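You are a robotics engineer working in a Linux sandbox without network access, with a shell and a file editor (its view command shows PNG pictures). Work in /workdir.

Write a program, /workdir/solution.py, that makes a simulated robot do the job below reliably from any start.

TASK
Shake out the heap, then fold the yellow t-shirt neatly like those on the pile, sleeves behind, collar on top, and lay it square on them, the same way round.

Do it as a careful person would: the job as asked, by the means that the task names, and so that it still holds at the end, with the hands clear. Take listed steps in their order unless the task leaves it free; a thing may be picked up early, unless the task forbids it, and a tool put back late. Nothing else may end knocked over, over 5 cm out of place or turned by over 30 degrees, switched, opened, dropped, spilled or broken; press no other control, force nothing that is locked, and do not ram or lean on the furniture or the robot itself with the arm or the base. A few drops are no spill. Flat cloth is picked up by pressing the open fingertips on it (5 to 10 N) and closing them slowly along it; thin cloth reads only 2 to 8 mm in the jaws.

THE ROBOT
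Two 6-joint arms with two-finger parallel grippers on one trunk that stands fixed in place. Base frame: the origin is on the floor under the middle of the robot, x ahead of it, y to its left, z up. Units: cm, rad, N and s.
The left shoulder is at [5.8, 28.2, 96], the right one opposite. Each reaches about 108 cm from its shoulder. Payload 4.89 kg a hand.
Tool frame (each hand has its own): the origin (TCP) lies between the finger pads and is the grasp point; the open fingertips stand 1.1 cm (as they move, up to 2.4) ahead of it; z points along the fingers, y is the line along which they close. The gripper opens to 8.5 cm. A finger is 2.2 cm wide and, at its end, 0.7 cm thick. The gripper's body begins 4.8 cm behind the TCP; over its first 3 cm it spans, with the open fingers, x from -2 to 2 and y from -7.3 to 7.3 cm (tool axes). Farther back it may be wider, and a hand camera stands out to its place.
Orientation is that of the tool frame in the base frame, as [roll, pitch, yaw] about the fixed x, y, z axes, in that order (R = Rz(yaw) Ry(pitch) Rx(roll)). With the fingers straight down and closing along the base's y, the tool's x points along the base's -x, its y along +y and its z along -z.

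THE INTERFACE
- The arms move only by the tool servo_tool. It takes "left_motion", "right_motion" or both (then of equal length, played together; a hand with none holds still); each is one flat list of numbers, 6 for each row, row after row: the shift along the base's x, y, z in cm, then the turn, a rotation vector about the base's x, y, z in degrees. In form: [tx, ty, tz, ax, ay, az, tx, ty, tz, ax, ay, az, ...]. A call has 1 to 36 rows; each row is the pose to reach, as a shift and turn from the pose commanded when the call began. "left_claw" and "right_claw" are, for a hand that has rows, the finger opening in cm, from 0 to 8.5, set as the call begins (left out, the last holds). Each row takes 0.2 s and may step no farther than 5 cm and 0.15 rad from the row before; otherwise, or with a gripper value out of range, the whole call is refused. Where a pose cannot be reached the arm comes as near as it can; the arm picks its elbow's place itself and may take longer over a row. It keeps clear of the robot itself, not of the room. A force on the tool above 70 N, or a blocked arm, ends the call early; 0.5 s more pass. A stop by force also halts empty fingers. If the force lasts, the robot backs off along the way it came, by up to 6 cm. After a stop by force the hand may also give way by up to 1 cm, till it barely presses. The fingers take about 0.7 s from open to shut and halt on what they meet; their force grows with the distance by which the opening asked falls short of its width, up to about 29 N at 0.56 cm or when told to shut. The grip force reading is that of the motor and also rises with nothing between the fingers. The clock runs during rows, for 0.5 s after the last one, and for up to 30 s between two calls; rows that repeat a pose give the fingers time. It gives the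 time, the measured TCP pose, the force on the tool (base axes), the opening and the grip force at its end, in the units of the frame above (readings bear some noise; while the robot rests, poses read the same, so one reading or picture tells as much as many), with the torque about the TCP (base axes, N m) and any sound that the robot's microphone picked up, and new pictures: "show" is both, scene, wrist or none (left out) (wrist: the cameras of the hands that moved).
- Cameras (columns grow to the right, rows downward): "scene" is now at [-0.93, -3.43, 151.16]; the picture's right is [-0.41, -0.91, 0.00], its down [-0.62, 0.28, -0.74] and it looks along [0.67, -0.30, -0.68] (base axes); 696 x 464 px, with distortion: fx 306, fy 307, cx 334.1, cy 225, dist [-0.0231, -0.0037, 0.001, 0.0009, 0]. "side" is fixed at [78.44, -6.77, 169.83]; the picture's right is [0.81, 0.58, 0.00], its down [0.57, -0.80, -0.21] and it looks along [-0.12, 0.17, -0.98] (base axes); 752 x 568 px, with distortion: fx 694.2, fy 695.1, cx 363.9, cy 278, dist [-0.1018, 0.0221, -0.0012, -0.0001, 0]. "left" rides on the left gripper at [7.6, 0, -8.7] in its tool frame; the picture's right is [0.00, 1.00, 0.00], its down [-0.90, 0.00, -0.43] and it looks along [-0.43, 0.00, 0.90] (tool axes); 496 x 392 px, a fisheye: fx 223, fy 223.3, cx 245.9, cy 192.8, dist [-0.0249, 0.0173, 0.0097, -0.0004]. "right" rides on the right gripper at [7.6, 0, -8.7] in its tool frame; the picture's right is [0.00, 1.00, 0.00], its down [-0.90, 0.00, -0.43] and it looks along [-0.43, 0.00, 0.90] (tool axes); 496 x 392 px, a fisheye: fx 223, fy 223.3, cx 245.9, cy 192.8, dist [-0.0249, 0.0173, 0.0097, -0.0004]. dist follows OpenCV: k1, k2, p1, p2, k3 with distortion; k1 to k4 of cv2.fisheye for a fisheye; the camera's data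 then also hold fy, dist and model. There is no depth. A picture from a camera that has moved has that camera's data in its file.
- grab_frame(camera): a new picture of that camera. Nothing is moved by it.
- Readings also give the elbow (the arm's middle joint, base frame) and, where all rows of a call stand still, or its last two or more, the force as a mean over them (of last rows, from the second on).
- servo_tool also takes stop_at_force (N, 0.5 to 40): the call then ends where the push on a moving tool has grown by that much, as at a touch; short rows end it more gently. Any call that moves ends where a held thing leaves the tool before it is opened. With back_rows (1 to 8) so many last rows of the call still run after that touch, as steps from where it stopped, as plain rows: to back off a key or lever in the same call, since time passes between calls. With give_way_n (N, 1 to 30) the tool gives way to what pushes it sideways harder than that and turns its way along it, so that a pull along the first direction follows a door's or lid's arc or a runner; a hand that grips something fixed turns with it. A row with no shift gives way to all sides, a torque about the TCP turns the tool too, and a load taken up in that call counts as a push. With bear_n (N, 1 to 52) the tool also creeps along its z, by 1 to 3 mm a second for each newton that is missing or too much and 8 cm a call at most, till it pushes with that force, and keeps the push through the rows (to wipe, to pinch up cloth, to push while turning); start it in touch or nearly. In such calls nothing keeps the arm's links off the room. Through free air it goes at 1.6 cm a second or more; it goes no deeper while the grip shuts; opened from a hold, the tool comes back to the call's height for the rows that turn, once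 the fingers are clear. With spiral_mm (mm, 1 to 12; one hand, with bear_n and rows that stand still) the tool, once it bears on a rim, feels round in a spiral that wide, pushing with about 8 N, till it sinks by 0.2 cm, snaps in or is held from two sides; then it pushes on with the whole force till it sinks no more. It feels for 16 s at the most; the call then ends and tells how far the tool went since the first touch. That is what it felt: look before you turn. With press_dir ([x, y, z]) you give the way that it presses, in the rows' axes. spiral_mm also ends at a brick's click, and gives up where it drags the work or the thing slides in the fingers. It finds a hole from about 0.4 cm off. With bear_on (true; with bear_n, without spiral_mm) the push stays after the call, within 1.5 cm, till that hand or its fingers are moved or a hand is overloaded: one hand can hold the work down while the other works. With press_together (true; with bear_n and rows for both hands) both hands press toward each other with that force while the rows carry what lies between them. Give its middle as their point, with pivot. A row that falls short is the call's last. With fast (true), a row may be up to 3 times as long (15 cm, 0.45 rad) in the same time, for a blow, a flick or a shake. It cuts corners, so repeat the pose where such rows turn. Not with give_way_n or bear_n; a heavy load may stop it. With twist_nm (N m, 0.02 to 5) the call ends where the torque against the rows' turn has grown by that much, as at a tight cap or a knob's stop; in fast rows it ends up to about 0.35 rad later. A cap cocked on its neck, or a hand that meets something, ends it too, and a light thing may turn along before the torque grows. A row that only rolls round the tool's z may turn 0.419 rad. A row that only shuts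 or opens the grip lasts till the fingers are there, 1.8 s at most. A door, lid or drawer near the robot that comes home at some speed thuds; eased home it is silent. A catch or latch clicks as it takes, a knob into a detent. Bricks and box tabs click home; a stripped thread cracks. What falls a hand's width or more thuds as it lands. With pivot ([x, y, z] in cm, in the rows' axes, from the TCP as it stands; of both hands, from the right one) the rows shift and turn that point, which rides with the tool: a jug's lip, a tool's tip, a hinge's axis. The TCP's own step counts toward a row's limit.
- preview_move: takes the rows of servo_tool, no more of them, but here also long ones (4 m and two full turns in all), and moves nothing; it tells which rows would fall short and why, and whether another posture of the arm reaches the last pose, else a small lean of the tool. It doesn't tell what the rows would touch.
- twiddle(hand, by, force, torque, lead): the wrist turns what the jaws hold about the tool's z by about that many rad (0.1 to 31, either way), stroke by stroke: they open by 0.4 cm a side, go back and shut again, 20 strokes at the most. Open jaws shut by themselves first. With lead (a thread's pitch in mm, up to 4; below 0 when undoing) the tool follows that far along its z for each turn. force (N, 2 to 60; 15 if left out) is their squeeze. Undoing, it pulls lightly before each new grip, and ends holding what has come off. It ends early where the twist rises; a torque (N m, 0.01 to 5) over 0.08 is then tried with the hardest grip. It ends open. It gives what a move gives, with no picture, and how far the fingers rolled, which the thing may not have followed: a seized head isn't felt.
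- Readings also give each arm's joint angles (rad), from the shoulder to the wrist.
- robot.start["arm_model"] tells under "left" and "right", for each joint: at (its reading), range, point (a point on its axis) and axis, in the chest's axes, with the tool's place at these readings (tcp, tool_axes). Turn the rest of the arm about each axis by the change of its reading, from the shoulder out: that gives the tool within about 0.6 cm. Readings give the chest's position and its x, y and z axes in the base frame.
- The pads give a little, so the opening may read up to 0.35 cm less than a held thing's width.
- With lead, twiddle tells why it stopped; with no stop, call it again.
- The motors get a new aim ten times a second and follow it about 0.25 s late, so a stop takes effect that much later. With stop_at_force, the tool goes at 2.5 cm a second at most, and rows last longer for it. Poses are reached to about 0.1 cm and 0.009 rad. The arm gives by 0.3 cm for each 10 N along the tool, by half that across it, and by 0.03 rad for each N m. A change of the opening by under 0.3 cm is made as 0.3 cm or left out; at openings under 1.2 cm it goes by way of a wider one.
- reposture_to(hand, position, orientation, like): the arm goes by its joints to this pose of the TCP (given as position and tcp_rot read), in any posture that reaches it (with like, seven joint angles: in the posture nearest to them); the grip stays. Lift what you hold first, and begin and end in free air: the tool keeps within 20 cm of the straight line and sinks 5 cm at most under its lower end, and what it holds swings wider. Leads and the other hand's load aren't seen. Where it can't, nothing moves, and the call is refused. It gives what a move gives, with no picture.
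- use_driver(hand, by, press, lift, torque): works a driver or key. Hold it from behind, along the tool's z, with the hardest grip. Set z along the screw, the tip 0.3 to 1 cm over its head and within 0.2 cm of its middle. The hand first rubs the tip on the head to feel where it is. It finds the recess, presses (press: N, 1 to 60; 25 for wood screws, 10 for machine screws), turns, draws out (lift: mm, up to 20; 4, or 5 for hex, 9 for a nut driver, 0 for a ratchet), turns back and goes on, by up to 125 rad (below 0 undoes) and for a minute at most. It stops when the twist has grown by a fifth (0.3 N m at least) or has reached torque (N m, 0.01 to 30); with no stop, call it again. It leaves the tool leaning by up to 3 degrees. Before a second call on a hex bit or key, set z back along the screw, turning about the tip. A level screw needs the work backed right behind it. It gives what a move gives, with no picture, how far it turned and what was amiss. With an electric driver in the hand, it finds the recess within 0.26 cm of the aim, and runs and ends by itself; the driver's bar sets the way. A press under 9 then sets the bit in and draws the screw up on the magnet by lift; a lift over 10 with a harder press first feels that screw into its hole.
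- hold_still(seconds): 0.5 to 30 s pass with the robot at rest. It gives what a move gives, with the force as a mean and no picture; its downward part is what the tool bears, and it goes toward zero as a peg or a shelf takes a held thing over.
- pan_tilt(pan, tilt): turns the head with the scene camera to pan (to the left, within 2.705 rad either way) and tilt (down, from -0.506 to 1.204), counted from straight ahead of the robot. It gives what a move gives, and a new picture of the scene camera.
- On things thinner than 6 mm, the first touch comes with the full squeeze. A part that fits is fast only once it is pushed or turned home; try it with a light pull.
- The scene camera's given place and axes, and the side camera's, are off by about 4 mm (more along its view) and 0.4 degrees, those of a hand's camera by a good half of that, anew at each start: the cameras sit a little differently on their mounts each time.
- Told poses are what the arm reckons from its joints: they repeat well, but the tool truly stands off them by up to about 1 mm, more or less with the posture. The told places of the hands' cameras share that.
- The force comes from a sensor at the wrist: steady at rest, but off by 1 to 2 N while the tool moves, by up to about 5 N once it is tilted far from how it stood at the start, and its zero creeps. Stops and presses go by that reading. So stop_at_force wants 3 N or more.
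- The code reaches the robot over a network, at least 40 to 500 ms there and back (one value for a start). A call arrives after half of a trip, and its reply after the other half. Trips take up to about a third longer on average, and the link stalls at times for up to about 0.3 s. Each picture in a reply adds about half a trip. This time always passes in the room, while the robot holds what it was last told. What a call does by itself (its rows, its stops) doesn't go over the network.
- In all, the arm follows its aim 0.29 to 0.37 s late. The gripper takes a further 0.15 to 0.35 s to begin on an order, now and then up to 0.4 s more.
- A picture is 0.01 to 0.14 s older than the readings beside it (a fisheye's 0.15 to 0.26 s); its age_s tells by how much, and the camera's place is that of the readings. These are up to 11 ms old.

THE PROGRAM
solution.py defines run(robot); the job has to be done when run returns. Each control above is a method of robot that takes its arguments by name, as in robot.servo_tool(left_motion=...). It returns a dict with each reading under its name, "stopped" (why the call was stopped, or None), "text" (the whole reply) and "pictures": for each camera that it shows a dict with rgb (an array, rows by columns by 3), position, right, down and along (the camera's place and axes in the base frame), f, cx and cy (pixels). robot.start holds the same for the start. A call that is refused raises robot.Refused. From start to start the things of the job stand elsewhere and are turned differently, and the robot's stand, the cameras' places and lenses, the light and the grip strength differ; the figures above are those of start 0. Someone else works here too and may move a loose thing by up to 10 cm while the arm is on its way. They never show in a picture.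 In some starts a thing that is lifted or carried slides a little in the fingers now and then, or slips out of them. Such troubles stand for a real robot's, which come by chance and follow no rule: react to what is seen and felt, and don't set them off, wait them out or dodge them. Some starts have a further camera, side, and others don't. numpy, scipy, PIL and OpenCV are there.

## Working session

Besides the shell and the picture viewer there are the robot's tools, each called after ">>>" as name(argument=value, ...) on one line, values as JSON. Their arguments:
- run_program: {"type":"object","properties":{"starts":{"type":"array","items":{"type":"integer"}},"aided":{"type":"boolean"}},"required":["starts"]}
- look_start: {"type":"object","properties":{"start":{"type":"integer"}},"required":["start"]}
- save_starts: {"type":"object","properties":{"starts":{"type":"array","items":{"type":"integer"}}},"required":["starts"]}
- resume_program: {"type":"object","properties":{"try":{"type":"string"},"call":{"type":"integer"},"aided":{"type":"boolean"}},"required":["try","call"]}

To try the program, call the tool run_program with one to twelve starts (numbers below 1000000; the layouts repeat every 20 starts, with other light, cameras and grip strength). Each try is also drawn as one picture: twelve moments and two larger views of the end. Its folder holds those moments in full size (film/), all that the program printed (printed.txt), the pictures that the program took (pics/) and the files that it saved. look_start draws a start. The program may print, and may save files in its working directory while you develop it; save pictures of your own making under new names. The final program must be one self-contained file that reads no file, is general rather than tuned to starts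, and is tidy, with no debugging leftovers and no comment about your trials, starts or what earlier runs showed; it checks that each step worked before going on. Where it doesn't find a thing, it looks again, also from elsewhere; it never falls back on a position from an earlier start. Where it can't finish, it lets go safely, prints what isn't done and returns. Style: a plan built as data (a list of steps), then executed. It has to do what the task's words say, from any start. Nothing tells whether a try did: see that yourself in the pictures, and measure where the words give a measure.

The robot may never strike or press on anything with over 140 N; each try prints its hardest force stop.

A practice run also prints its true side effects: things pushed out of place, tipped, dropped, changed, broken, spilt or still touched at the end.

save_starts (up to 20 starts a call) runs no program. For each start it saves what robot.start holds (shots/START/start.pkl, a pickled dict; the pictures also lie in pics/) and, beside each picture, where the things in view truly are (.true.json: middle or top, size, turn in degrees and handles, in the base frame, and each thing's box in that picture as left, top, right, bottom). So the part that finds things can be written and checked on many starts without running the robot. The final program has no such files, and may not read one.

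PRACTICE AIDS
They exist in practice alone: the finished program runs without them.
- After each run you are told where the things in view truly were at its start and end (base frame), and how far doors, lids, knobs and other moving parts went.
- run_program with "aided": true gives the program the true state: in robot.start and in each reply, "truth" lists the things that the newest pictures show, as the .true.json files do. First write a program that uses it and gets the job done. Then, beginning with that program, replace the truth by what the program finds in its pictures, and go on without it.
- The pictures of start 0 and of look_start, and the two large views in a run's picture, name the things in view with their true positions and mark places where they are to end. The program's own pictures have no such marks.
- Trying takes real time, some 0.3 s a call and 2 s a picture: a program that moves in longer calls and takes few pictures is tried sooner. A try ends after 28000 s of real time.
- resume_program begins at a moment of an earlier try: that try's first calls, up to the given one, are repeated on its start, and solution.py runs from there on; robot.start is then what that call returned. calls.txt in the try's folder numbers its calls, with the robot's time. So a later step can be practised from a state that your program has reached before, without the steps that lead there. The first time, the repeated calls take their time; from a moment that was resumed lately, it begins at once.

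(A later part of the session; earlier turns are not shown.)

View /workdir/tmp/o.png

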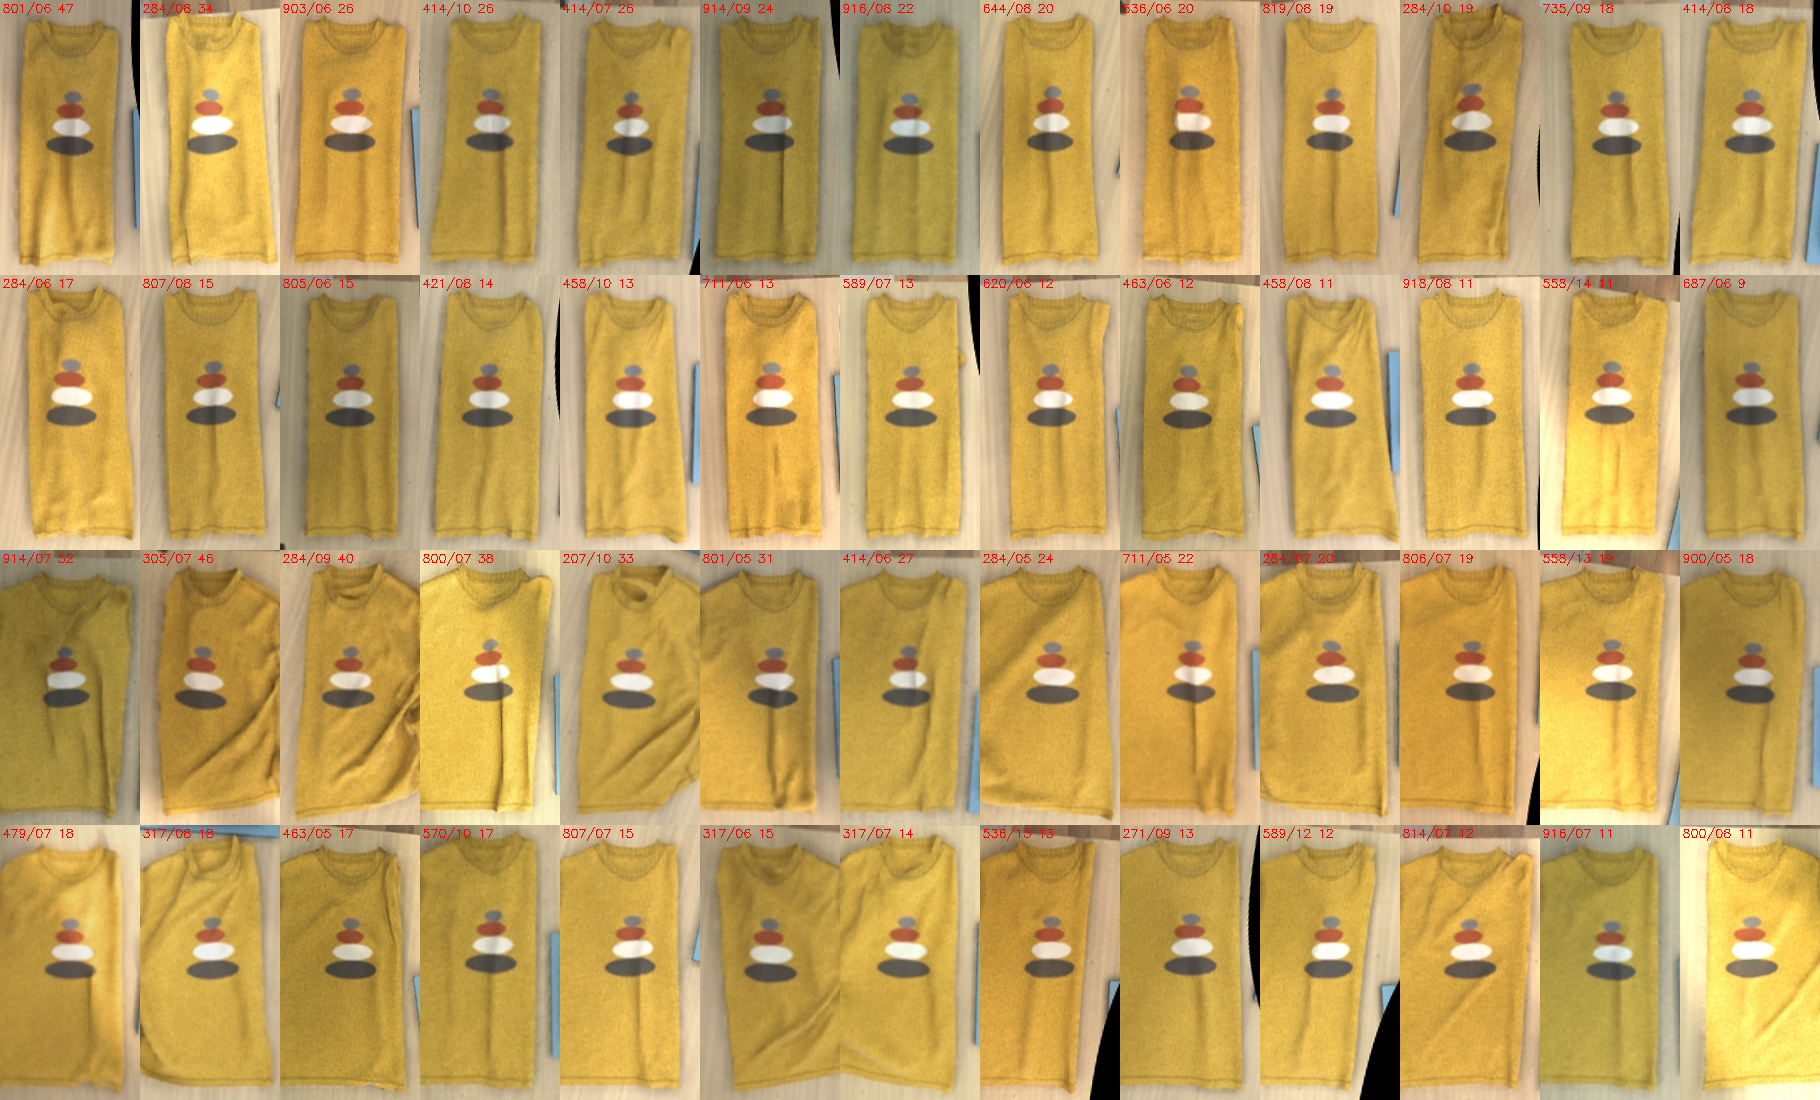

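```bash
cd /workdir; wc -l src/*.py; cat src/g_job.py
```

```text
   89 src/a_head.py
  353 src/b_arm.py
  120 src/c_cam.py
  163 src/d_fit.py
  229 src/e_see.py
  342 src/f_act.py
  321 src/g_job.py
 1617 total

# ---------------------------------------------------------------- the job

FOLD = np.array([10.1, 10.2])  # how far from the middle the strip's edges are to lie, at the hem and at the collar
TOP_HALF = 24.0                # from the collar's tips to where the strip is folded
GRIP_INSET = 3.4               # from the strip's edges to the hands that lift it
HEM_DRIFT = 0.027              # the hem drifts outward as the strip is turned, so it is folded askew by this share
CONE = np.array([(0, -2), (9, 20), (8, 44), (-9, 44), (-10, 20)])
FLAT = mirrored([(17.6, 0), (17.6, 26), (20, 34), (14, 44), (6, 48)])
MOST_MOVES = 30
MOST_LAYINGS = 4


def trailing(run, drop):
    """The course that lays out cloth which hangs down by `drop` over a distance `run`."""
    return [(run, drop + 1), (run - 3, run - 1), (5, 5.2), (0, 1.2)]


def sideslip(middle, way, target):
    """How much too far the ends of a doubled strip would be dragged sideways or back on their way to a target.

    The hands set out from its middle along the heading `way`."""
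    shift = target.out([0, 37]) - middle - 11 * heading(way)
    ways = heading(way + np.linspace(0, wrap(target.yaw + 180 - way), 5))
    return (length(shift[..., None, :] - (shift @ ways.T).clip(0)[..., None] * ways).min(-1) - 10).clip(0)


def folding_effort(hands, place):
    """How awkward tucking the sides and lifting the strip are, with the shirt at a place."""
    tucks = [hands.effort(place(np.array([side * 9, 43])), place(np.array([side * 10, 2])), True) for side in SIDES]
    middle, hem, board = place(np.array([0, 23])), place(np.zeros(2)), hands.room.board
    slip = sideslip(middle, bearing(hem - middle).mean(), Frame(board.out([0, -8]), board.yaw))
    cramp = hands.strain("left", place(np.array([-11, 23])), 0, 0)
    return tucks, hands.effort(place(np.array([-8, 23])), place(np.array([8, 23]))) + 0.2 * (slip.clip(0, 40) + cramp)


def lifting_twist(hands, place):
    """The cost of hands that could not stand square to a strip at a place, if they were to lift it."""
    marks = np.array([(-7.0, 23.5), (7.0, 23.5)])
    move = Move(place.out(marks), [place.yaw] * 2, marks, FLAT, [], stacked=True)
    twists = [sum(abs(wrap(pose[3] - place.yaw - 90, 180)) for pose in poses.values())
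              for _, choices in hands.grasps(move) for poses, _ in choices]
    return 1.5 * min(twists + [60])


def draping(hands, point, closing, **details):
    """One hand lifts the shirt, shakes it and drapes it at full length."""
    def sequel(place):
        return hands.effort(place(np.array([0, 41])), place(np.zeros(2)))

    return Move(np.array([point]), [closing], np.zeros((1, 2)), CONE, trailing(48, 50), 56.0, sequel,
                shake=True, pace=3.5, **details)


def flattening(hands, points, closing, marks, run, **details):
    """Both hands lift the shirt by one end, shake it and lay it face up."""
    def sequel(place):
        tucks, lift = folding_effort(hands, place)
        return 1.5 * np.minimum(*tucks) + 0.2 * lift

    return Move(points, [closing] * 2, marks, FLAT, trailing(run, 45), 52, sequel, stretch=7, shake=True, **details)


def shake_out(job, shirt):
    """One hand takes an end that sticks out of the heap."""
    tips = shirt.tips() + [(corner, -20.0) for corner in shirt.corners()]
    ranked = sorted(tips, key=lambda tip: 0.5 * tip[0][0] - min(tip[1], 2.5))
    ranked = [tip for tip, _ in ranked if job.room.off_pile(tip) > 2.5]
    first = job.missed % max(len(ranked), 1)
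    return [draping(job.hands, tip + 1.7 * unit(shirt.centre - tip), bearing(shirt.centre - tip) + 90, cost=40.0 * rank)
            for rank, tip in enumerate((ranked[first:] + ranked[:first])[:3])]


def spread(job, shirt):
    """Both hands take the ends of the draped shirt, or two corners of a half open one that they did not just hold."""
    corners = shirt.corners()
    if length(corners[0] - corners[1]) < 33:
        return []

    def sequel(place):
        return 0.7 * job.hands.effort(place(np.array([-16, 1])), place(np.array([16, 1])))

    def holding(ends, half, outline, run, drop, cost):
        points, inwards = zip(*(shirt.inset(end, 1.8) for end in ends))
        return Move(np.array(points), np.add(inwards, 90), np.array([(-half, 34), (half, 34)]), mirrored(outline),
                    trailing(run, drop), drop + 8, sequel, stretch=55 - 2 * half, shake=True, cost=cost)

    if shirt.area < 800 and job.tried[1] == job.missed:
        ends = sorted(corners[:2], key=lambda end: -(end - shirt.centre) @ across(shirt.centre))
        return [holding(ends, 25, [(17.6, 0), (17.6, 28), (27, 31), (27, 36)], run, 34, 34 - run) for run in (34, 29)]
    return [holding(ends, 22, [(19, -2), (25, 36)], 36, 42, 0) for ends in itertools.permutations(corners, 2)
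            if length(ends[0] - ends[1]) > 15 and length(np.array(ends)[:, None] - job.let_go).min(1).max() > 9]


def lay_flat(job, shirt):
    """Both hands take the corners of the hem. To turn the shirt over they pinch along the hem, which leaves no lip."""
    if shirt.skirt is None:
        return []
    face = -1 if shirt.print is None and shirt.skirt.into(shirt.outline)[:, 1].max() > 41 else 1
    points = np.array([shirt.inset(corner, 2.4)[0] for corner in shirt.hem_corners(shirt.skirt)])
    marks = np.array([(face * side * 15.8, 1.7) for side in SIDES])
    closing = bearing(points[0] - points[1]) + 90 * (face > 0)
    return [flattening(job.hands, points, closing, marks, run, cost=cost) for run, cost in ((45, 0), (41, 25))]


def tucked(shirt, side):
    """Whether a side of a flat shirt is folded under along a straight line at the right place."""
    line, bulge = shirt.edge(side)
    return bulge < 1.3 and (abs(line - FOLD) < [3.3, 2.1]).all()


def fold_line(shirt, side, distances):
    """Where to pinch near hem and shoulder, as nearly at distances from the middle as there is cloth."""
    spots = []
    for end, level in enumerate((2.4, shirt.size - 4.6)):
        present = side * shirt.extent(shirt.front, level, 0)[int(side > 0)][0]
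        aside = side * min(distances[end], present - 1.0)
        spots.append((aside, shirt.extent(shirt.front, aside, 1)[end][0] + (2.2, -2.4)[end]))
    spots = np.array(spots)
    return spots if spots[0, 1] < 6.5 and spots[1, 1] > shirt.size - 8 and min(side * spots[:, 0]) > 6.0 else None


def tuck_first_side(job, shirt):
    """Lifted along the fold and laid down again, the shirt drags that side and its sleeve under itself."""
    moves = []
    for side in SIDES if shirt.front else ():
        wanted = FOLD - 0.5
        marks = fold_line(shirt, side, wanted)
        if marks is None:
            continue

        def sequel(place, side=side):
            tucks, lift = folding_effort(job.hands, place)
            return tucks[SIDES.index(-side)] + 1.3 * lift

        outline = np.array([(11, 0), (10, 46), (6, 48), (-6, 48), (-22, 39), (-22, 29), (-17.6, 27), (-17.6, 0)])
        course = [(29, 35), (24, 22), (14, 9), (10, 4.5), (5, 3.2), (0, 1.0)]
        cost = 8.0 * (shirt.edge(side)[1] < 1.3) + (wanted - side * marks[:, 0]) @ [10, 30]
        moves.append(Move(shirt.front.out(marks), [shirt.front.yaw + 90] * 2, marks, outline * [side, 1], course, 42.0,
                          sequel, partial(lifting_twist, job.hands), opening=4.8, stretch=5.5, pace=2.6, cost=cost))
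    return moves


def tuck_second_side(job, shirt):
    """The other fold is lifted just enough for its side to swing under."""
    moves = []
    for side in SIDES if shirt.front else ():
        wanted = FOLD - [0.7, 0.3] * (shirt.edge(-side)[0] - FOLD) + 0.1
        line, bulge = shirt.edge(side)
        spots = fold_line(shirt, side, wanted)
        if tucked(shirt, -side) and (line - wanted).max() + bulge > 2.0 and spots is not None:
            outline = mirrored([(FOLD[0], 0), (FOLD[1], SHIRT_LENGTH)])
            course = [(4.0, 6), (14.8, 15.0), (12.0, 8.7), (9.0, 4.5), (4.3, 3.2), (0, 1.0)]
            moves.append(Move(shirt.front.out(spots), [shirt.front.yaw + 90] * 2, spots - [1.1 * side, 0], outline,
                              course, target=shirt.front, opening=3.8, slide=tuple(-1.7 * side * shirt.front.axes[0]),
                              stretch=2.0, pace=2.2))
    return moves


def fold_onto_pile(job, shirt):
    """Lifted by its middle, the strip folds in half; it is trailed onto the pile with the chest up.

    Its sides stay in best if its ends never leave the table, so it hangs free only where that cannot be done."""
    if not (shirt.front and all(tucked(shirt, side) for side in SIDES)):
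        return []
    left, right = (shirt.edge(side)[0] for side in (-1, 1))
    excess = left + right - 2 * FOLD
    if excess.max() > 2.6 or excess.min() < -2.0 or abs(left - right)[1] > 3.0:
        return []
    job.measure_pile()
    hem, collar = shirt.front.out(np.column_stack([(right - left) / 2, [0, shirt.size]]))
    turn = wrap(job.pile.yaw - bearing(collar - hem))
    strip = Frame(collar - TOP_HALF * unit(collar - hem), bearing(collar - hem) - HEM_DRIFT * turn)
    marks = np.outer([-1, 1], [np.mean([left, right]) - GRIP_INSET, 0])
    rise = job.room.pile_top - job.room.height
    high, low = np.array([[(24.5, 25), (22, 20), (13, 12), (4.5, 4.8), (0, 1.9)],
                          [(27, 13.5 - rise), (20, 9.5), (13, 8.5), (4.5, 4.8), (0, 1.9)]]) + [0, rise]
    hanging = Move(strip.out(marks), [strip.yaw] * 2, marks, box([20, 24]) + [0, 9], high, 26 + rise,
                   target=Frame(job.pile.out([0.2, -8.0]), job.pile.yaw), opening=5.0, stacked=True, pace=2.3, cost=30)
    moves = [hanging]
    for swerve in (0.0, 0.35):
        cost = 40 * swerve + 2 * sideslip(strip.origin, strip.yaw + 180 + swerve * turn, hanging.target)
        moves.append(replace(hanging, course=low, carry=16.0, swerve=swerve, cost=cost))
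    return moves


def take_back_by_shoulders(job):
    """A shirt that has come to lie badly on the pile is lifted off by its shoulders and laid flat."""
    if job.result is None:
        return []
    across_it, up = job.pile.into(job.room.board.out(job.result.bounds)).T
    marks = np.array([(-7.5, 44.0), (7.5, 44.0)])
    points = job.pile.out(marks + [across_it.mean(), up.max() - SHIRT_LENGTH])
    return [flattening(job.hands, points, job.pile.yaw, marks, 45, level=job.room.pile_top - job.room.height + 0.8)]


def take_back(job):
    """One hand takes the shirt off the pile, each time by another spot."""
    room = job.room
    spot = np.roll([(6, 5), (0, -6), (-6, 5)], job.missed, 0)[0]
    return [draping(job.hands, room.board.out(spot), room.board.yaw + turn, level=room.pile_top - room.height + 0.8)
            for turn in (0, 90)]


@dataclass
class Step:
    name: str
    moves: object           # the moves that would do this step; none if the shirt is not ready for it
    tries: int              # how often it is tried before the job goes back to an earlier step
    off_pile: object = None  # the moves that do it if the shirt lies on the pile


PLAN = [
    Step("shake out the heap", shake_out, MOST_MOVES, take_back),
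    Step("spread the shirt", spread, 5),
    Step("lay it flat, face up", lay_flat, 3, take_back_by_shoulders),
    Step("fold one side and its sleeve behind", tuck_first_side, 4),
    Step("fold the other side behind", tuck_second_side, 2),
    Step("fold it in half onto the pile", fold_onto_pile, 3),
]


class Job:
    """Works through the plan: after each move a look at the shirt tells which step it is ready for."""

    def __init__(self, robot):
        self.body = Body(robot)
        self.eyes = Eyes(self.body)
        self.room = self.hands = self.pile = self.model = self.result = None
        self.tried = [0] * len(PLAN)
        self.reached = self.missed = self.layings = 0
        self.let_go = None

    def begin(self):
        """Finds the table, the pile and the heap."""
        sights = self.eyes.find_room()
        self.room, self.hands = self.body.room, Hands(self.body, self.eyes)
        found = [(sight.grid, self.eyes.cloth_in(sight)) for sight in sights]
        middles = [grid.points[mask].mean(0) for grid, mask in found if mask is not None]
        return (np.median(middles, 0) if middles else self.room.board.origin + [30, 0]) + box([32, 32])

    def measure_pile(self):
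        """Finds the middle of the pile's top shirt and which way its collar points."""
        self.model = self.eyes.view_pile(-0.6, 0.5, (0, 0))
        middle, board = self.model.bounds.mean(0), self.room.board
        turned = self.model.mark is not None and self.model.mark[1] > middle[1]
        self.pile = Frame(board.out(middle), board.yaw + 180 * turned)

    def choose(self, shirt):
        """The latest step of the plan that the shirt is ready for and that the arms can do."""
        if shirt is None and self.let_go is None:
            raise Setback("the heap is not to be seen")
        for number, step in reversed(list(enumerate(PLAN[:1] if self.let_go is None else PLAN))):
            if self.tried[number] < step.tries and (shirt or step.off_pile):
                choice = self.hands.plan(step.moves(self, shirt) if shirt else step.off_pile(self))
                if choice:
                    return number, *choice
        raise Setback("the shirt is out of reach")

    def recover(self):
        """After a setback the hands let go; cloth that still hangs from one is draped on the table first."""
        body, hands, outline = self.body, self.hands, None
        hanging = [hand for hand in hands.held() if body.pose(hand)[2] > self.room.height + 12][:1]
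        hands.let_go([hand for hand in HANDS if hand not in hanging and body.width(hand) < 6.0], 4.0)
        for hand in hanging:
            pose = body.pose(hand)
            move = draping(hands, pose[:2], pose[3] + 90)
            marks = {hand: move.marks[0]}
            way = Way({hand: pose}, marks, *hands.places(move, marks)[0][1:], 0.0)
            outline, self.let_go, self.tried[1:] = way.place().out(move.outline), way.ends(), [0] * (len(PLAN) - 1)
            try:
                body.transit(hands.lifting(move, way)[-1])
                hands.lay(move, way)
            except Setback:
                hands.let_go([hand], 4.0)
        return outline

    def lies_well(self):
        """Whether the shirt lies square within the pile's edges, with nothing sticking out and its print like theirs."""
        corners = self.room.board.into(self.pile.out([(-9, 7), (9, 7)]))
        model, top = self.model, self.eyes.view_pile(1.5, 12, *corners)
        self.result, outward = top, np.array([[-1], [1]])
        beyond, jutting = outward * (top.bounds - model.bounds), outward * (top.bounds - top.bulk)
        if top.mark is None or (model.mark is not None and length(top.mark - model.mark) > 4.0):
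            return False
        return (beyond < [2.4, 2.9]).all() and (beyond.sum(0) < [3.0, 3.8]).all() and (jutting < [1.5, 2.2]).all()

    def work(self):
        outline = self.begin()
        for _ in range(MOST_MOVES):
            try:
                shirt = self.eyes.find_shirt(outline)
                outline = spaced(shirt.outline, 6.0) if shirt else outline
                self.reached, move, way = self.choose(shirt)
                self.tried[self.reached:] = [self.tried[self.reached] + 1] + [0] * (len(PLAN) - self.reached - 1)
                way = self.hands.make(shirt, move, way)
                self.missed, self.let_go, outline = 0, way.ends(), way.place().out(move.outline)
                if self.reached == len(PLAN) - 1:
                    self.tried, self.layings = [0] * len(PLAN), self.layings + 1
                    if self.lies_well():
                        return True
                    if self.layings == MOST_LAYINGS:
                        break
            except Setback as setback:
                print(f"{PLAN[self.reached].name}: {setback}")
                self.missed += 1
                draped = self.recover()
                outline = outline if draped is None else draped
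                if self.missed > 5:
                    break
        return False


def run(robot):
    job = Job(robot)
    try:
        if job.work():
            return
    except Setback as setback:
        print(setback)
    print("Not done:", "; ".join(step.name for step in PLAN[job.reached:]))
```

```bash
cd /workdir; cat src/a_head.py src/b_arm.py
```

```text
"""Shakes out a t-shirt, folds it and lays it on the pile of folded ones.

The shirt is spread face up, each side is tucked under along a line from hem to
shoulder, and the strip is lifted by its middle, so that the hem falls behind the
chest, and laid on the pile. After each move a hand's camera shows how it lies.

Lengths are in cm and angles in degrees, in the base frame. A hand's pose is
[x, y, z, yaw, tilt x, tilt y]: the fingers point down and close across the
heading `yaw`, and then the whole hand leans so that they point toward `tilt`.
"""
import heapq
import itertools
from contextlib import suppress
from dataclasses import dataclass, replace
from functools import partial

import cv2
import numpy as np
from scipy import ndimage, optimize
from scipy.spatial.transform import Rotation

HANDS = ("left", "right")


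class Setback(Exception):
    """A step did not work; another look may find a way on."""


def heading(degrees):
    angle = np.radians(degrees)
    return np.stack([np.cos(angle), np.sin(angle)], -1)


def bearing(vector):
    vector = np.asarray(vector)
    return np.degrees(np.arctan2(vector[..., 1], vector[..., 0]))


def wrap(degrees, period=360.0):
    return (degrees + period / 2) % period - period / 2


def length(vector):
    return np.linalg.norm(vector, axis=-1)


def unit(vector):
    return vector / (length(vector)[..., None] + 1e-9)


def across(vector):
    """The vector turned a quarter to the left."""
    return np.stack([-vector[..., 1], vector[..., 0]], -1)


def lattice(*ranges):
    """All combinations of some values, one in each row."""
    return np.stack(np.meshgrid(*ranges, indexing="ij"), -1).reshape(-1, len(ranges))


def at_height(points, height):
    return np.concatenate([points, np.full(np.shape(points)[:-1] + (1,), height)], -1)


def spaced(polygon, gap, closed=True):
    """Points evenly along a polygon's edges."""
    corners = np.vstack([polygon, polygon[:1]]) if closed else np.asarray(polygon)
    run = np.concatenate([[0], np.cumsum(length(np.diff(corners, axis=0)))])
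    marks = np.linspace(0, run[-1], max(int(run[-1] / gap), 3), endpoint=not closed)
    return np.stack([np.interp(marks, run, corners[:, k]) for k in range(2)], 1)


def box(size):
    return np.array([(-1, -1), (1, -1), (1, 1), (-1, 1)]) * np.asarray(size) / 2


class Frame:
    """Axes on the table: the second runs along a heading, the first to the right of that."""

    def __init__(self, origin, yaw):
        self.origin, self.yaw = np.asarray(origin, float), float(yaw)
        self.axes = np.array([-across(heading(yaw)), heading(yaw)])

    def out(self, points):
        return self.origin + np.asarray(points, float) @ self.axes

    def into(self, points):
        return (points - self.origin) @ self.axes.T


# ---------------------------------------------------------------- the arms

UPPER_ARM, FOREARM, WRIST_LINK, HAND_LENGTH = 42.5, 39.2, 10.0, 24.2
SHOULDER_OFFSET, WRIST_OFFSET = 13.8, 13.3
LEAST_SPAN, LEAST_RADIUS = 14.0, 25.5
LEANS = np.array(sorted(np.arange(-30.0, 86.0, 3.0), key=abs))


def tool_axes(poses):
    way, tilt = heading(poses[..., 3]), poses[..., 4:]
    angle, axis = np.radians(length(tilt))[..., None], at_height(-across(unit(tilt)), 0.0)
    upright = at_height(-way, 0.0), at_height(across(way), 0.0), at_height(0 * way, -1.0)
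    return [v * np.cos(angle) + np.cross(axis, v) * np.sin(angle)
            + axis * (axis * v).sum(-1, keepdims=True) * (1 - np.cos(angle)) for v in upright]


class Arm:
    """Where an arm's links are for a pose of its hand, with the elbow up."""

    def __init__(self, start, hand):
        self.side = 1.0 if hand == "left" else -1.0
        self.base = np.add(start["arm_model"][hand]["point"][0], start["chest position"])

    def azimuth(self, point):
        return bearing(np.asarray(point)[..., :2] - self.base[:2])

    def reach(self, points, height, most_lean):
        """How far inside the arm's reach points at a height are, if the hand may lean outward."""
        lean = np.radians(np.linspace(0, most_lean, 12))
        rise = height - self.base[2] + HAND_LENGTH * np.cos(lean) - WRIST_LINK * np.sin(lean)
        wrist = np.sqrt(np.maximum((UPPER_ARM + FOREARM - 1) ** 2 - rise ** 2, 0)) + WRIST_LINK * np.cos(lean)
        farthest = (np.hypot(wrist, WRIST_OFFSET) + HAND_LENGTH * np.sin(lean)).max()
        radius = length(points - self.base[:2])
        return np.minimum(farthest - radius, radius - LEAST_RADIUS - 2)

    def wrist(self, poses):
        """The wrist's two joints, the arm's plane, and the reach that is left."""
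        x, _, z = tool_axes(poses)
        outer = poses[..., :3] - HAND_LENGTH * z
        radius = np.maximum(length((outer - self.base)[..., :2]), WRIST_OFFSET + 1)
        turn = self.azimuth(outer) + self.side * np.degrees(np.arcsin(WRIST_OFFSET / radius))
        normal = at_height(across(heading(turn)), 0.0)
        link = np.cross(z, normal)
        bend = length(link)
        link = unit(link)
        inner = outer - WRIST_LINK * link
        span = length(inner + self.side * WRIST_OFFSET * normal - self.base)
        spare = np.minimum.reduce([
            UPPER_ARM + FOREARM - 0.8 - span, span - LEAST_SPAN, radius - LEAST_RADIUS, 40 * (bend - 0.5),
            150 * ((x * -link).sum(-1) + 0.96), 88 - length(poses[..., 4:])])
        return outer, inner, normal, spare

    def least_lean(self, poses, spare=1.0):
        """The poses, leaning as much more, outward or inward, as it takes to reach them."""
        poses = np.array(poses, float)
        flat = poses.reshape(-1, 6)
        short = self.wrist(flat)[3] < spare
        trials = np.repeat(flat[short, None], len(LEANS), 1)
        trials[..., 4:] += LEANS[:, None] * heading(self.azimuth(trials))
        flat[short] = trials[np.arange(len(trials)), np.argmax(np.minimum(self.wrist(trials)[3], spare), 1)]
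        return poses

    def balls(self, poses):
        """Spheres that cover the arm: their centres and radii."""
        x, y, z = tool_axes(poses)
        outer, inner, normal, _ = self.wrist(poses)
        inward = -self.side * normal
        hinge = inner - WRIST_OFFSET * inward
        span = np.minimum(length(hinge - self.base), UPPER_ARM + FOREARM)[..., None]
        way = unit(hinge - self.base)
        along = (span ** 2 + UPPER_ARM ** 2 - FOREARM ** 2) / (2 * span)
        rise = np.sqrt(np.maximum(UPPER_ARM ** 2 - along ** 2, 0))
        elbow = self.base + along * way + rise * np.cross(way, normal)
        shoulder, knee = self.base + SHOULDER_OFFSET * inward, elbow + SHOULDER_OFFSET * inward
        tcp = poses[..., :3]
        parts = [(shoulder + (knee - shoulder) * k / 7, {0: 8.8, 7: 7.4}.get(k, 7.2)) for k in range(8)]
        parts += [(self.base + 0 * tcp, 9.0), (knee + 2 * inward, 6.2), (elbow + 6 * inward, 6.2)]
        parts += [(elbow + (hinge - elbow) * k / 7, 6.2 if k == 0 else 4.6) for k in range(8)]
        parts += [(hinge - 2 * inward, 4.5), ((hinge + inner) / 2, 4.3),
                  (inner + 0.2 * (inner - outer), 4.6), ((inner + outer) / 2, 4.3)]
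        parts += [(tcp - back * z, 4.6) for back in (26, 20, 15)] + [(tcp - 10 * z, 3.9)]
        parts += [(tcp - 15 * z - 4 * x, 2.6), (tcp - 9.8 * z + 8.1 * x, 3.2)]
        parts += [(tcp - 6.5 * z + side * 4.7 * y, 2.5) for side in (1, -1)]
        parts += [(tcp - 1.0 * z + side * 1.5 * y, 1.3) for side in (1, -1)]
        return np.stack([p for p, _ in parts], -2), np.array([r for _, r in parts])


@dataclass
class Room:
    """The table, the wall behind it, the pile on its board and whatever else lies about."""
    height: float
    front: float
    back: float
    right: float
    left: float
    board: Frame
    board_size: np.ndarray
    pile_top: float
    clutter: np.ndarray

    def off_pile(self, points):
        out = abs(self.board.into(points[..., :2])) - self.board_size / 2
        return length(np.maximum(out, 0)) + np.minimum(out.max(-1), 0)

    def off_things(self, points):
        gaps = [length(points - thing) - 3.0 for thing in self.clutter]
        return np.minimum.reduce([self.off_pile(points), *gaps])

    def inside(self, points):
        x, y = points[..., 0], points[..., 1]
        return np.minimum.reduce([x - self.front, self.back - x, y - self.right, self.left - y])

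    def onto_table(self, points):
        return np.clip(points, [self.front + 2.5, self.right + 1.5], [self.back - 1.5, self.left - 1.5])

    def clearance(self, centres, radii):
        above, beside = centres[..., 2] - self.pile_top - 1.0, self.off_pile(centres) - 0.8
        pile = np.where(beside > 0, np.hypot(beside, np.maximum(above, 0)), above)
        gaps = np.minimum.reduce([centres[..., 2] - self.height, self.back - 2 - centres[..., 0], pile])
        return (gaps - radii).min(-1)


def by_hand(keys):
    return {hand: [key[hand] for key in keys] for hand in keys[0]}


class Body:
    """Both arms: builds paths, checks them and plays them on the robot."""

    def __init__(self, robot):
        self.robot, self.state = robot, robot.start
        self.arms = {hand: Arm(robot.start, hand) for hand in HANDS}
        self.room = None

    def call(self, name, **arguments):
        try:
            reply = getattr(self.robot, name)(**arguments)
        except self.robot.Refused as refusal:
            raise Setback(f"the robot refused: {refusal}") from None
        if "left_position" in reply:
            self.state = reply
        return reply

    def turn(self, hand):
        return Rotation.from_euler("xyz", self.state[hand + "_tcp_rot"])

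    def pose(self, hand):
        _, y, z = self.turn(hand).as_matrix().T
        place = self.state[hand + "_position"]
        tilt = np.degrees(np.arccos(np.clip(-z[2], -1, 1))) * unit(z[:2])
        y = Rotation.from_rotvec([*across(tilt), 0], degrees=True).apply(y)
        azimuth = self.arms[hand].azimuth(place)
        return np.array([*place, azimuth + wrap(bearing(y) - 90 - azimuth), *tilt])

    def poses(self, hands=HANDS):
        return {hand: self.pose(hand) for hand in hands}

    def width(self, hand):
        return self.state[hand + "_width"]

    def options(self, hand, point, yaw, stiff, sway):
        """The best poses at a point that are in reach and clear of the room, and their costs.

        `stiff` is how many degrees of lean one degree off the yaw is worth. With `sway` both
        fingertips stay at the same height, and the hand leans as nearly by that much as it can."""
        arm = self.arms[hand]
        if sway is not None:
            twist, lean = lattice(np.arange(-90, 91, 7.5), np.arange(-25, 46, 5.0)).T
            tilt = lean[:, None] * heading(yaw + twist)
            lean = lean - sway
        else:
            twist, lean, way = lattice(np.arange(-90, 91, 30.0), np.arange(0, 86, 6.0), np.arange(0, 360, 30.0)).T
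            twist, lean, way = (values[(lean > 0) | (way == 0)] for values in (twist, lean, way))
            tilt = lean[:, None] * heading(arm.azimuth(point) + way)
        trials = np.column_stack([np.tile(point, (len(tilt), 1)), yaw + twist, tilt])
        reach = arm.wrist(trials)[3] - 1e3 * (abs(trials[:, 3] - arm.azimuth(point)) > 165)
        cost = stiff * abs(twist) + abs(lean) + 25 * np.maximum(1.0 - reach, 0) + 1e3 * (reach < 0)
        order = np.argsort(cost)[:48]
        trials, cost = trials[order], cost[order]
        if self.room is not None:
            gaps = self.room.clearance(*arm.balls(trials))
            cost += (gaps < 0) * (500 - 50 * gaps)
        order = np.argsort(cost)
        return trials[order], cost[order]

    def stances(self, points, yaws, stiff, sways=None):
        """The best poses for one or both hands that keep the arms off each other."""
        choices = {hand: self.options(hand, point, yaws[hand], stiff, sways and sways[hand])
                   for hand, point in points.items()}
        poses = {hand: trials[0] for hand, (trials, _) in choices.items()}
        if len(poses) == 1 or self.apart(poses["left"], poses["right"]) > 0.5:
            return poses
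        (lefts, left_cost), (rights, right_cost) = choices["left"], choices["right"]
        gaps = self.apart(lefts[:, None], rights[None])
        cost = left_cost[:, None] + right_cost + 60 * np.maximum(0.5 - gaps, 0)
        i, j = np.unravel_index(cost.argmin(), cost.shape)
        return {"left": lefts[i], "right": rights[j]}

    def apart(self, left, right):
        """The room that poses of the two hands leave between the arms."""
        (a, a_radii), (b, b_radii) = self.arms["left"].balls(left), self.arms["right"].balls(right)
        square = (a * a).sum(-1)[..., None] + (b * b).sum(-1)[..., None, :] - 2 * a @ np.swapaxes(b, -1, -2)
        return (np.sqrt(np.maximum(square, 0)) - a_radii[:, None] - b_radii).min((-2, -1)) - 2.5

    def route(self, keys, begin=None, step=4.7, swing=7.8):
        """Rows through key poses (a list for each hand), at most a step apart."""
        begin = begin or self.poses()
        hands = list(keys)
        knots = np.stack([np.array([begin[hand], *keys[hand]], float) for hand in hands], 1)
        shares = np.linspace(0, 1, 9)[1:, None, None]
        fine = np.concatenate([knots[:1]] + [a + (b - a) * shares for a, b in zip(knots, knots[1:])])
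        for i, hand in enumerate(hands):
            fine[1:-1, i] = self.arms[hand].least_lean(fine[1:-1, i], 0.3)
        change = np.diff(fine, axis=0)
        turned = abs(change[..., 3]) + length(change[..., 4:])
        need = np.maximum(length(change[..., :3]) / step, turned / swing).max(1).reshape(-1, 8) + 1e-6
        need *= (np.ceil(need.sum(1) - 0.02).clip(1) / need.sum(1))[:, None]
        clock = np.concatenate([[0], np.cumsum(need)])
        ticks = np.arange(1, round(clock[-1]) + 1)
        return {hand: np.stack([np.interp(ticks, clock, fine[:, i, k]) for k in range(6)], 1)
                for i, hand in enumerate(hands)}

    def margin(self, rows, begin=None, caution=0.0):
        """The least room that is left along the rows: below zero they cannot be played."""
        begin = begin or self.poses()
        gaps = [0.7 * (self.apart(*(rows.get(hand, begin[hand][None]) for hand in HANDS)).min() - caution)]
        for hand, poses in rows.items():
            gaps.append(self.arms[hand].wrist(poses)[3].min())
            if self.room is not None:
                gaps.append(self.room.clearance(*self.arms[hand].balls(poses)).min())
        return min(gaps)

    def course_margin(self, keys):
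        """The margin along key poses from the first on, with a hand that has none parked."""
        begin = {**{hand: self.parked(hand) for hand in HANDS}, **keys[0]}
        return self.margin(self.route(by_hand(keys), begin, step=7.0, swing=15.0), begin)

    def play(self, rows, show=None, **options):
        count = len(next(iter(rows.values())))
        for first in range(0, count, 36):
            for hand, poses in rows.items():
                poses = poses[first:first + 36]
                turns = Rotation.from_matrix(np.stack(tool_axes(poses), -1)) * self.turn(hand).inv()
                shifts = poses[:, :3] - self.state[hand + "_position"]
                options[hand + "_motion"] = np.hstack([shifts, turns.as_rotvec(degrees=True)]).ravel().tolist()
            if show and first + 36 >= count:
                options["show"] = show
            reply = self.call("servo_tool", **options)
            if reply["stopped"]:
                break
            if any(length(self.pose(hand)[:3] - poses[:first + 36][-1, :3]) > 2.0 for hand, poses in rows.items()):
                raise Setback("a move fell short")
        return reply

    def go(self, keys, step=4.7, claw=None, rest=0, **options):
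        """Moves through key poses (each for one or both hands); a setback if the hands don't arrive."""
        rows = self.route(by_hand(keys), step=step)
        rows = {hand: np.vstack([poses] + [poses[-1]] * rest) for hand, poses in rows.items()}
        if claw is not None:
            options.update({hand + "_claw": claw for hand in rows})
        reply = self.play(rows, **options)
        if reply["stopped"]:
            raise Setback("a move was stopped: " + reply["stopped"])
        return reply

    def nudge(self, hands, shift=(0.0, 0.0), rows=1, claw=None, **options):
        """Shifts hands a little along the table, or holds them still."""
        for hand in hands:
            options[hand + "_motion"] = [float(value) for k in range(1, rows + 1)
                                         for value in (*np.multiply(shift, k / rows), 0, 0, 0, 0)]
            if claw is not None:
                options[hand + "_claw"] = claw
        return self.call("servo_tool", **options)

    def above(self, poses, rise):
        return {hand: self.arms[hand].least_lean(pose + [0, 0, rise, 0, 0, 0]) for hand, pose in poses.items()}

    def parked(self, hand):
        yaw = 35.0 if hand == "left" else -5.0
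        return np.array([*(self.arms[hand].base[:2] + 52 * heading(yaw)), 108.0, yaw, 0.0, 0.0])

    def stations(self, hand, begin, goal):
        """Where an empty hand may pass: over its start, over its goal, and at places to its own side."""
        arm, floor = self.arms[hand], self.room.height + 14 if self.room is not None else 0.0
        ends = [np.array([*pose[:2], max(pose[2], floor), *pose[3:]]) for pose in (begin, goal)]
        asides = [[*(pose[:2] + 20 * arm.side * across(heading(arm.azimuth(pose)))), pose[2] + 8, pose[3], 0, 0]
                  for pose in ends]
        return arm.least_lean([*ends, self.parked(hand), *asides])

    def way_to(self, goals, caution):
        """Key poses that take both hands to their goals by the shortest clear way."""
        begin = self.poses()
        stations = [self.stations(hand, begin[hand], goals[hand]) for hand in HANDS]
        rows = [np.maximum(length(gaps[..., :3]) / 4.7, length(gaps[..., 3:]) / 7.8)
                for gaps in (poses[:, None] - poses for poses in stations)]

        def key(node):
            return {hand: poses[k] for hand, poses, k in zip(HANDS, stations, node)}

        def time(a, b):
            return 1 + max(rows[0][a[0], b[0]], rows[1][a[1], b[1]])

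        def squeeze_between(a, b):
            margin = self.margin(self.route(by_hand([key(b)]), key(a)), key(a), caution)
            given = [self.margin({}, key(end), caution) for end in {a, b} & {(0, 0), goal}]
            return max(min([0.0, *given]) - margin - 0.2, 0)

        nodes, goal = set(itertools.product(range(len(stations[0])), repeat=2)), (1, 1)
        queue = [(0.0, 0.0, [(0, 0)], 0.0)]
        while True:
            guess, cost, path, squeeze = heapq.heappop(queue)
            if path[-1] not in nodes:
                continue
            if squeeze < 0:
                squeeze = squeeze_between(*path[-2:])
                heapq.heappush(queue, (guess + 60 * squeeze, cost + 60 * squeeze, path, squeeze))
            elif squeeze > 1.5 + caution:
                raise Setback("there is no clear way for the arms")
            elif path[-1] == goal:
                break
            else:
                nodes.remove(path[-1])
                for node in nodes:
                    reached = cost + time(path[-1], node)
                    heapq.heappush(queue, (reached + time(node, goal) - (node == goal), reached, path + [node], -1.0))
        keys = [begin]
        for poses in (*map(key, path), goals):
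            if max(abs(poses[hand] - keys[-1][hand]).max() for hand in HANDS) > 0.3:
                keys.append(poses)
        return keys[1:] or [goals]

    def part(self):
        """Moves the arms a little off each other."""
        shifts = np.pad(lattice([-6, 0, 6], [-6, 0, 6], [1.5, 5]), ((0, 0), (0, 3)))
        trials, cramped = [], []
        for hand, arm in self.arms.items():
            trials.append(arm.least_lean(self.pose(hand) + shifts))
            gaps = [arm.wrist(trials[-1])[3]] + [room.clearance(*arm.balls(trials[-1])) for room in [self.room] if room]
            cramped.append(-np.min(gaps, 0).clip(None, 0))
        merit = self.apart(trials[0][:, None], trials[1][None]) - 20 * np.add.outer(*cramped)
        best = np.unravel_index(merit.argmax(), merit.shape)
        with suppress(Setback):
            self.go([{hand: poses[k] for hand, poses, k in zip(HANDS, trials, best)}])

    def transit(self, goals, **options):
        """Takes the hands to their goals, by a wider way if the first is blocked; one that has no goal parks."""
        goals = {hand: goals.get(hand, self.parked(hand)) for hand in HANDS}
        for caution in (0.0, 3.0):
            with suppress(Setback):
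                return self.go(self.way_to(goals, caution), **options)
            self.part()
        raise Setback("there is no clear way for the arms")
```

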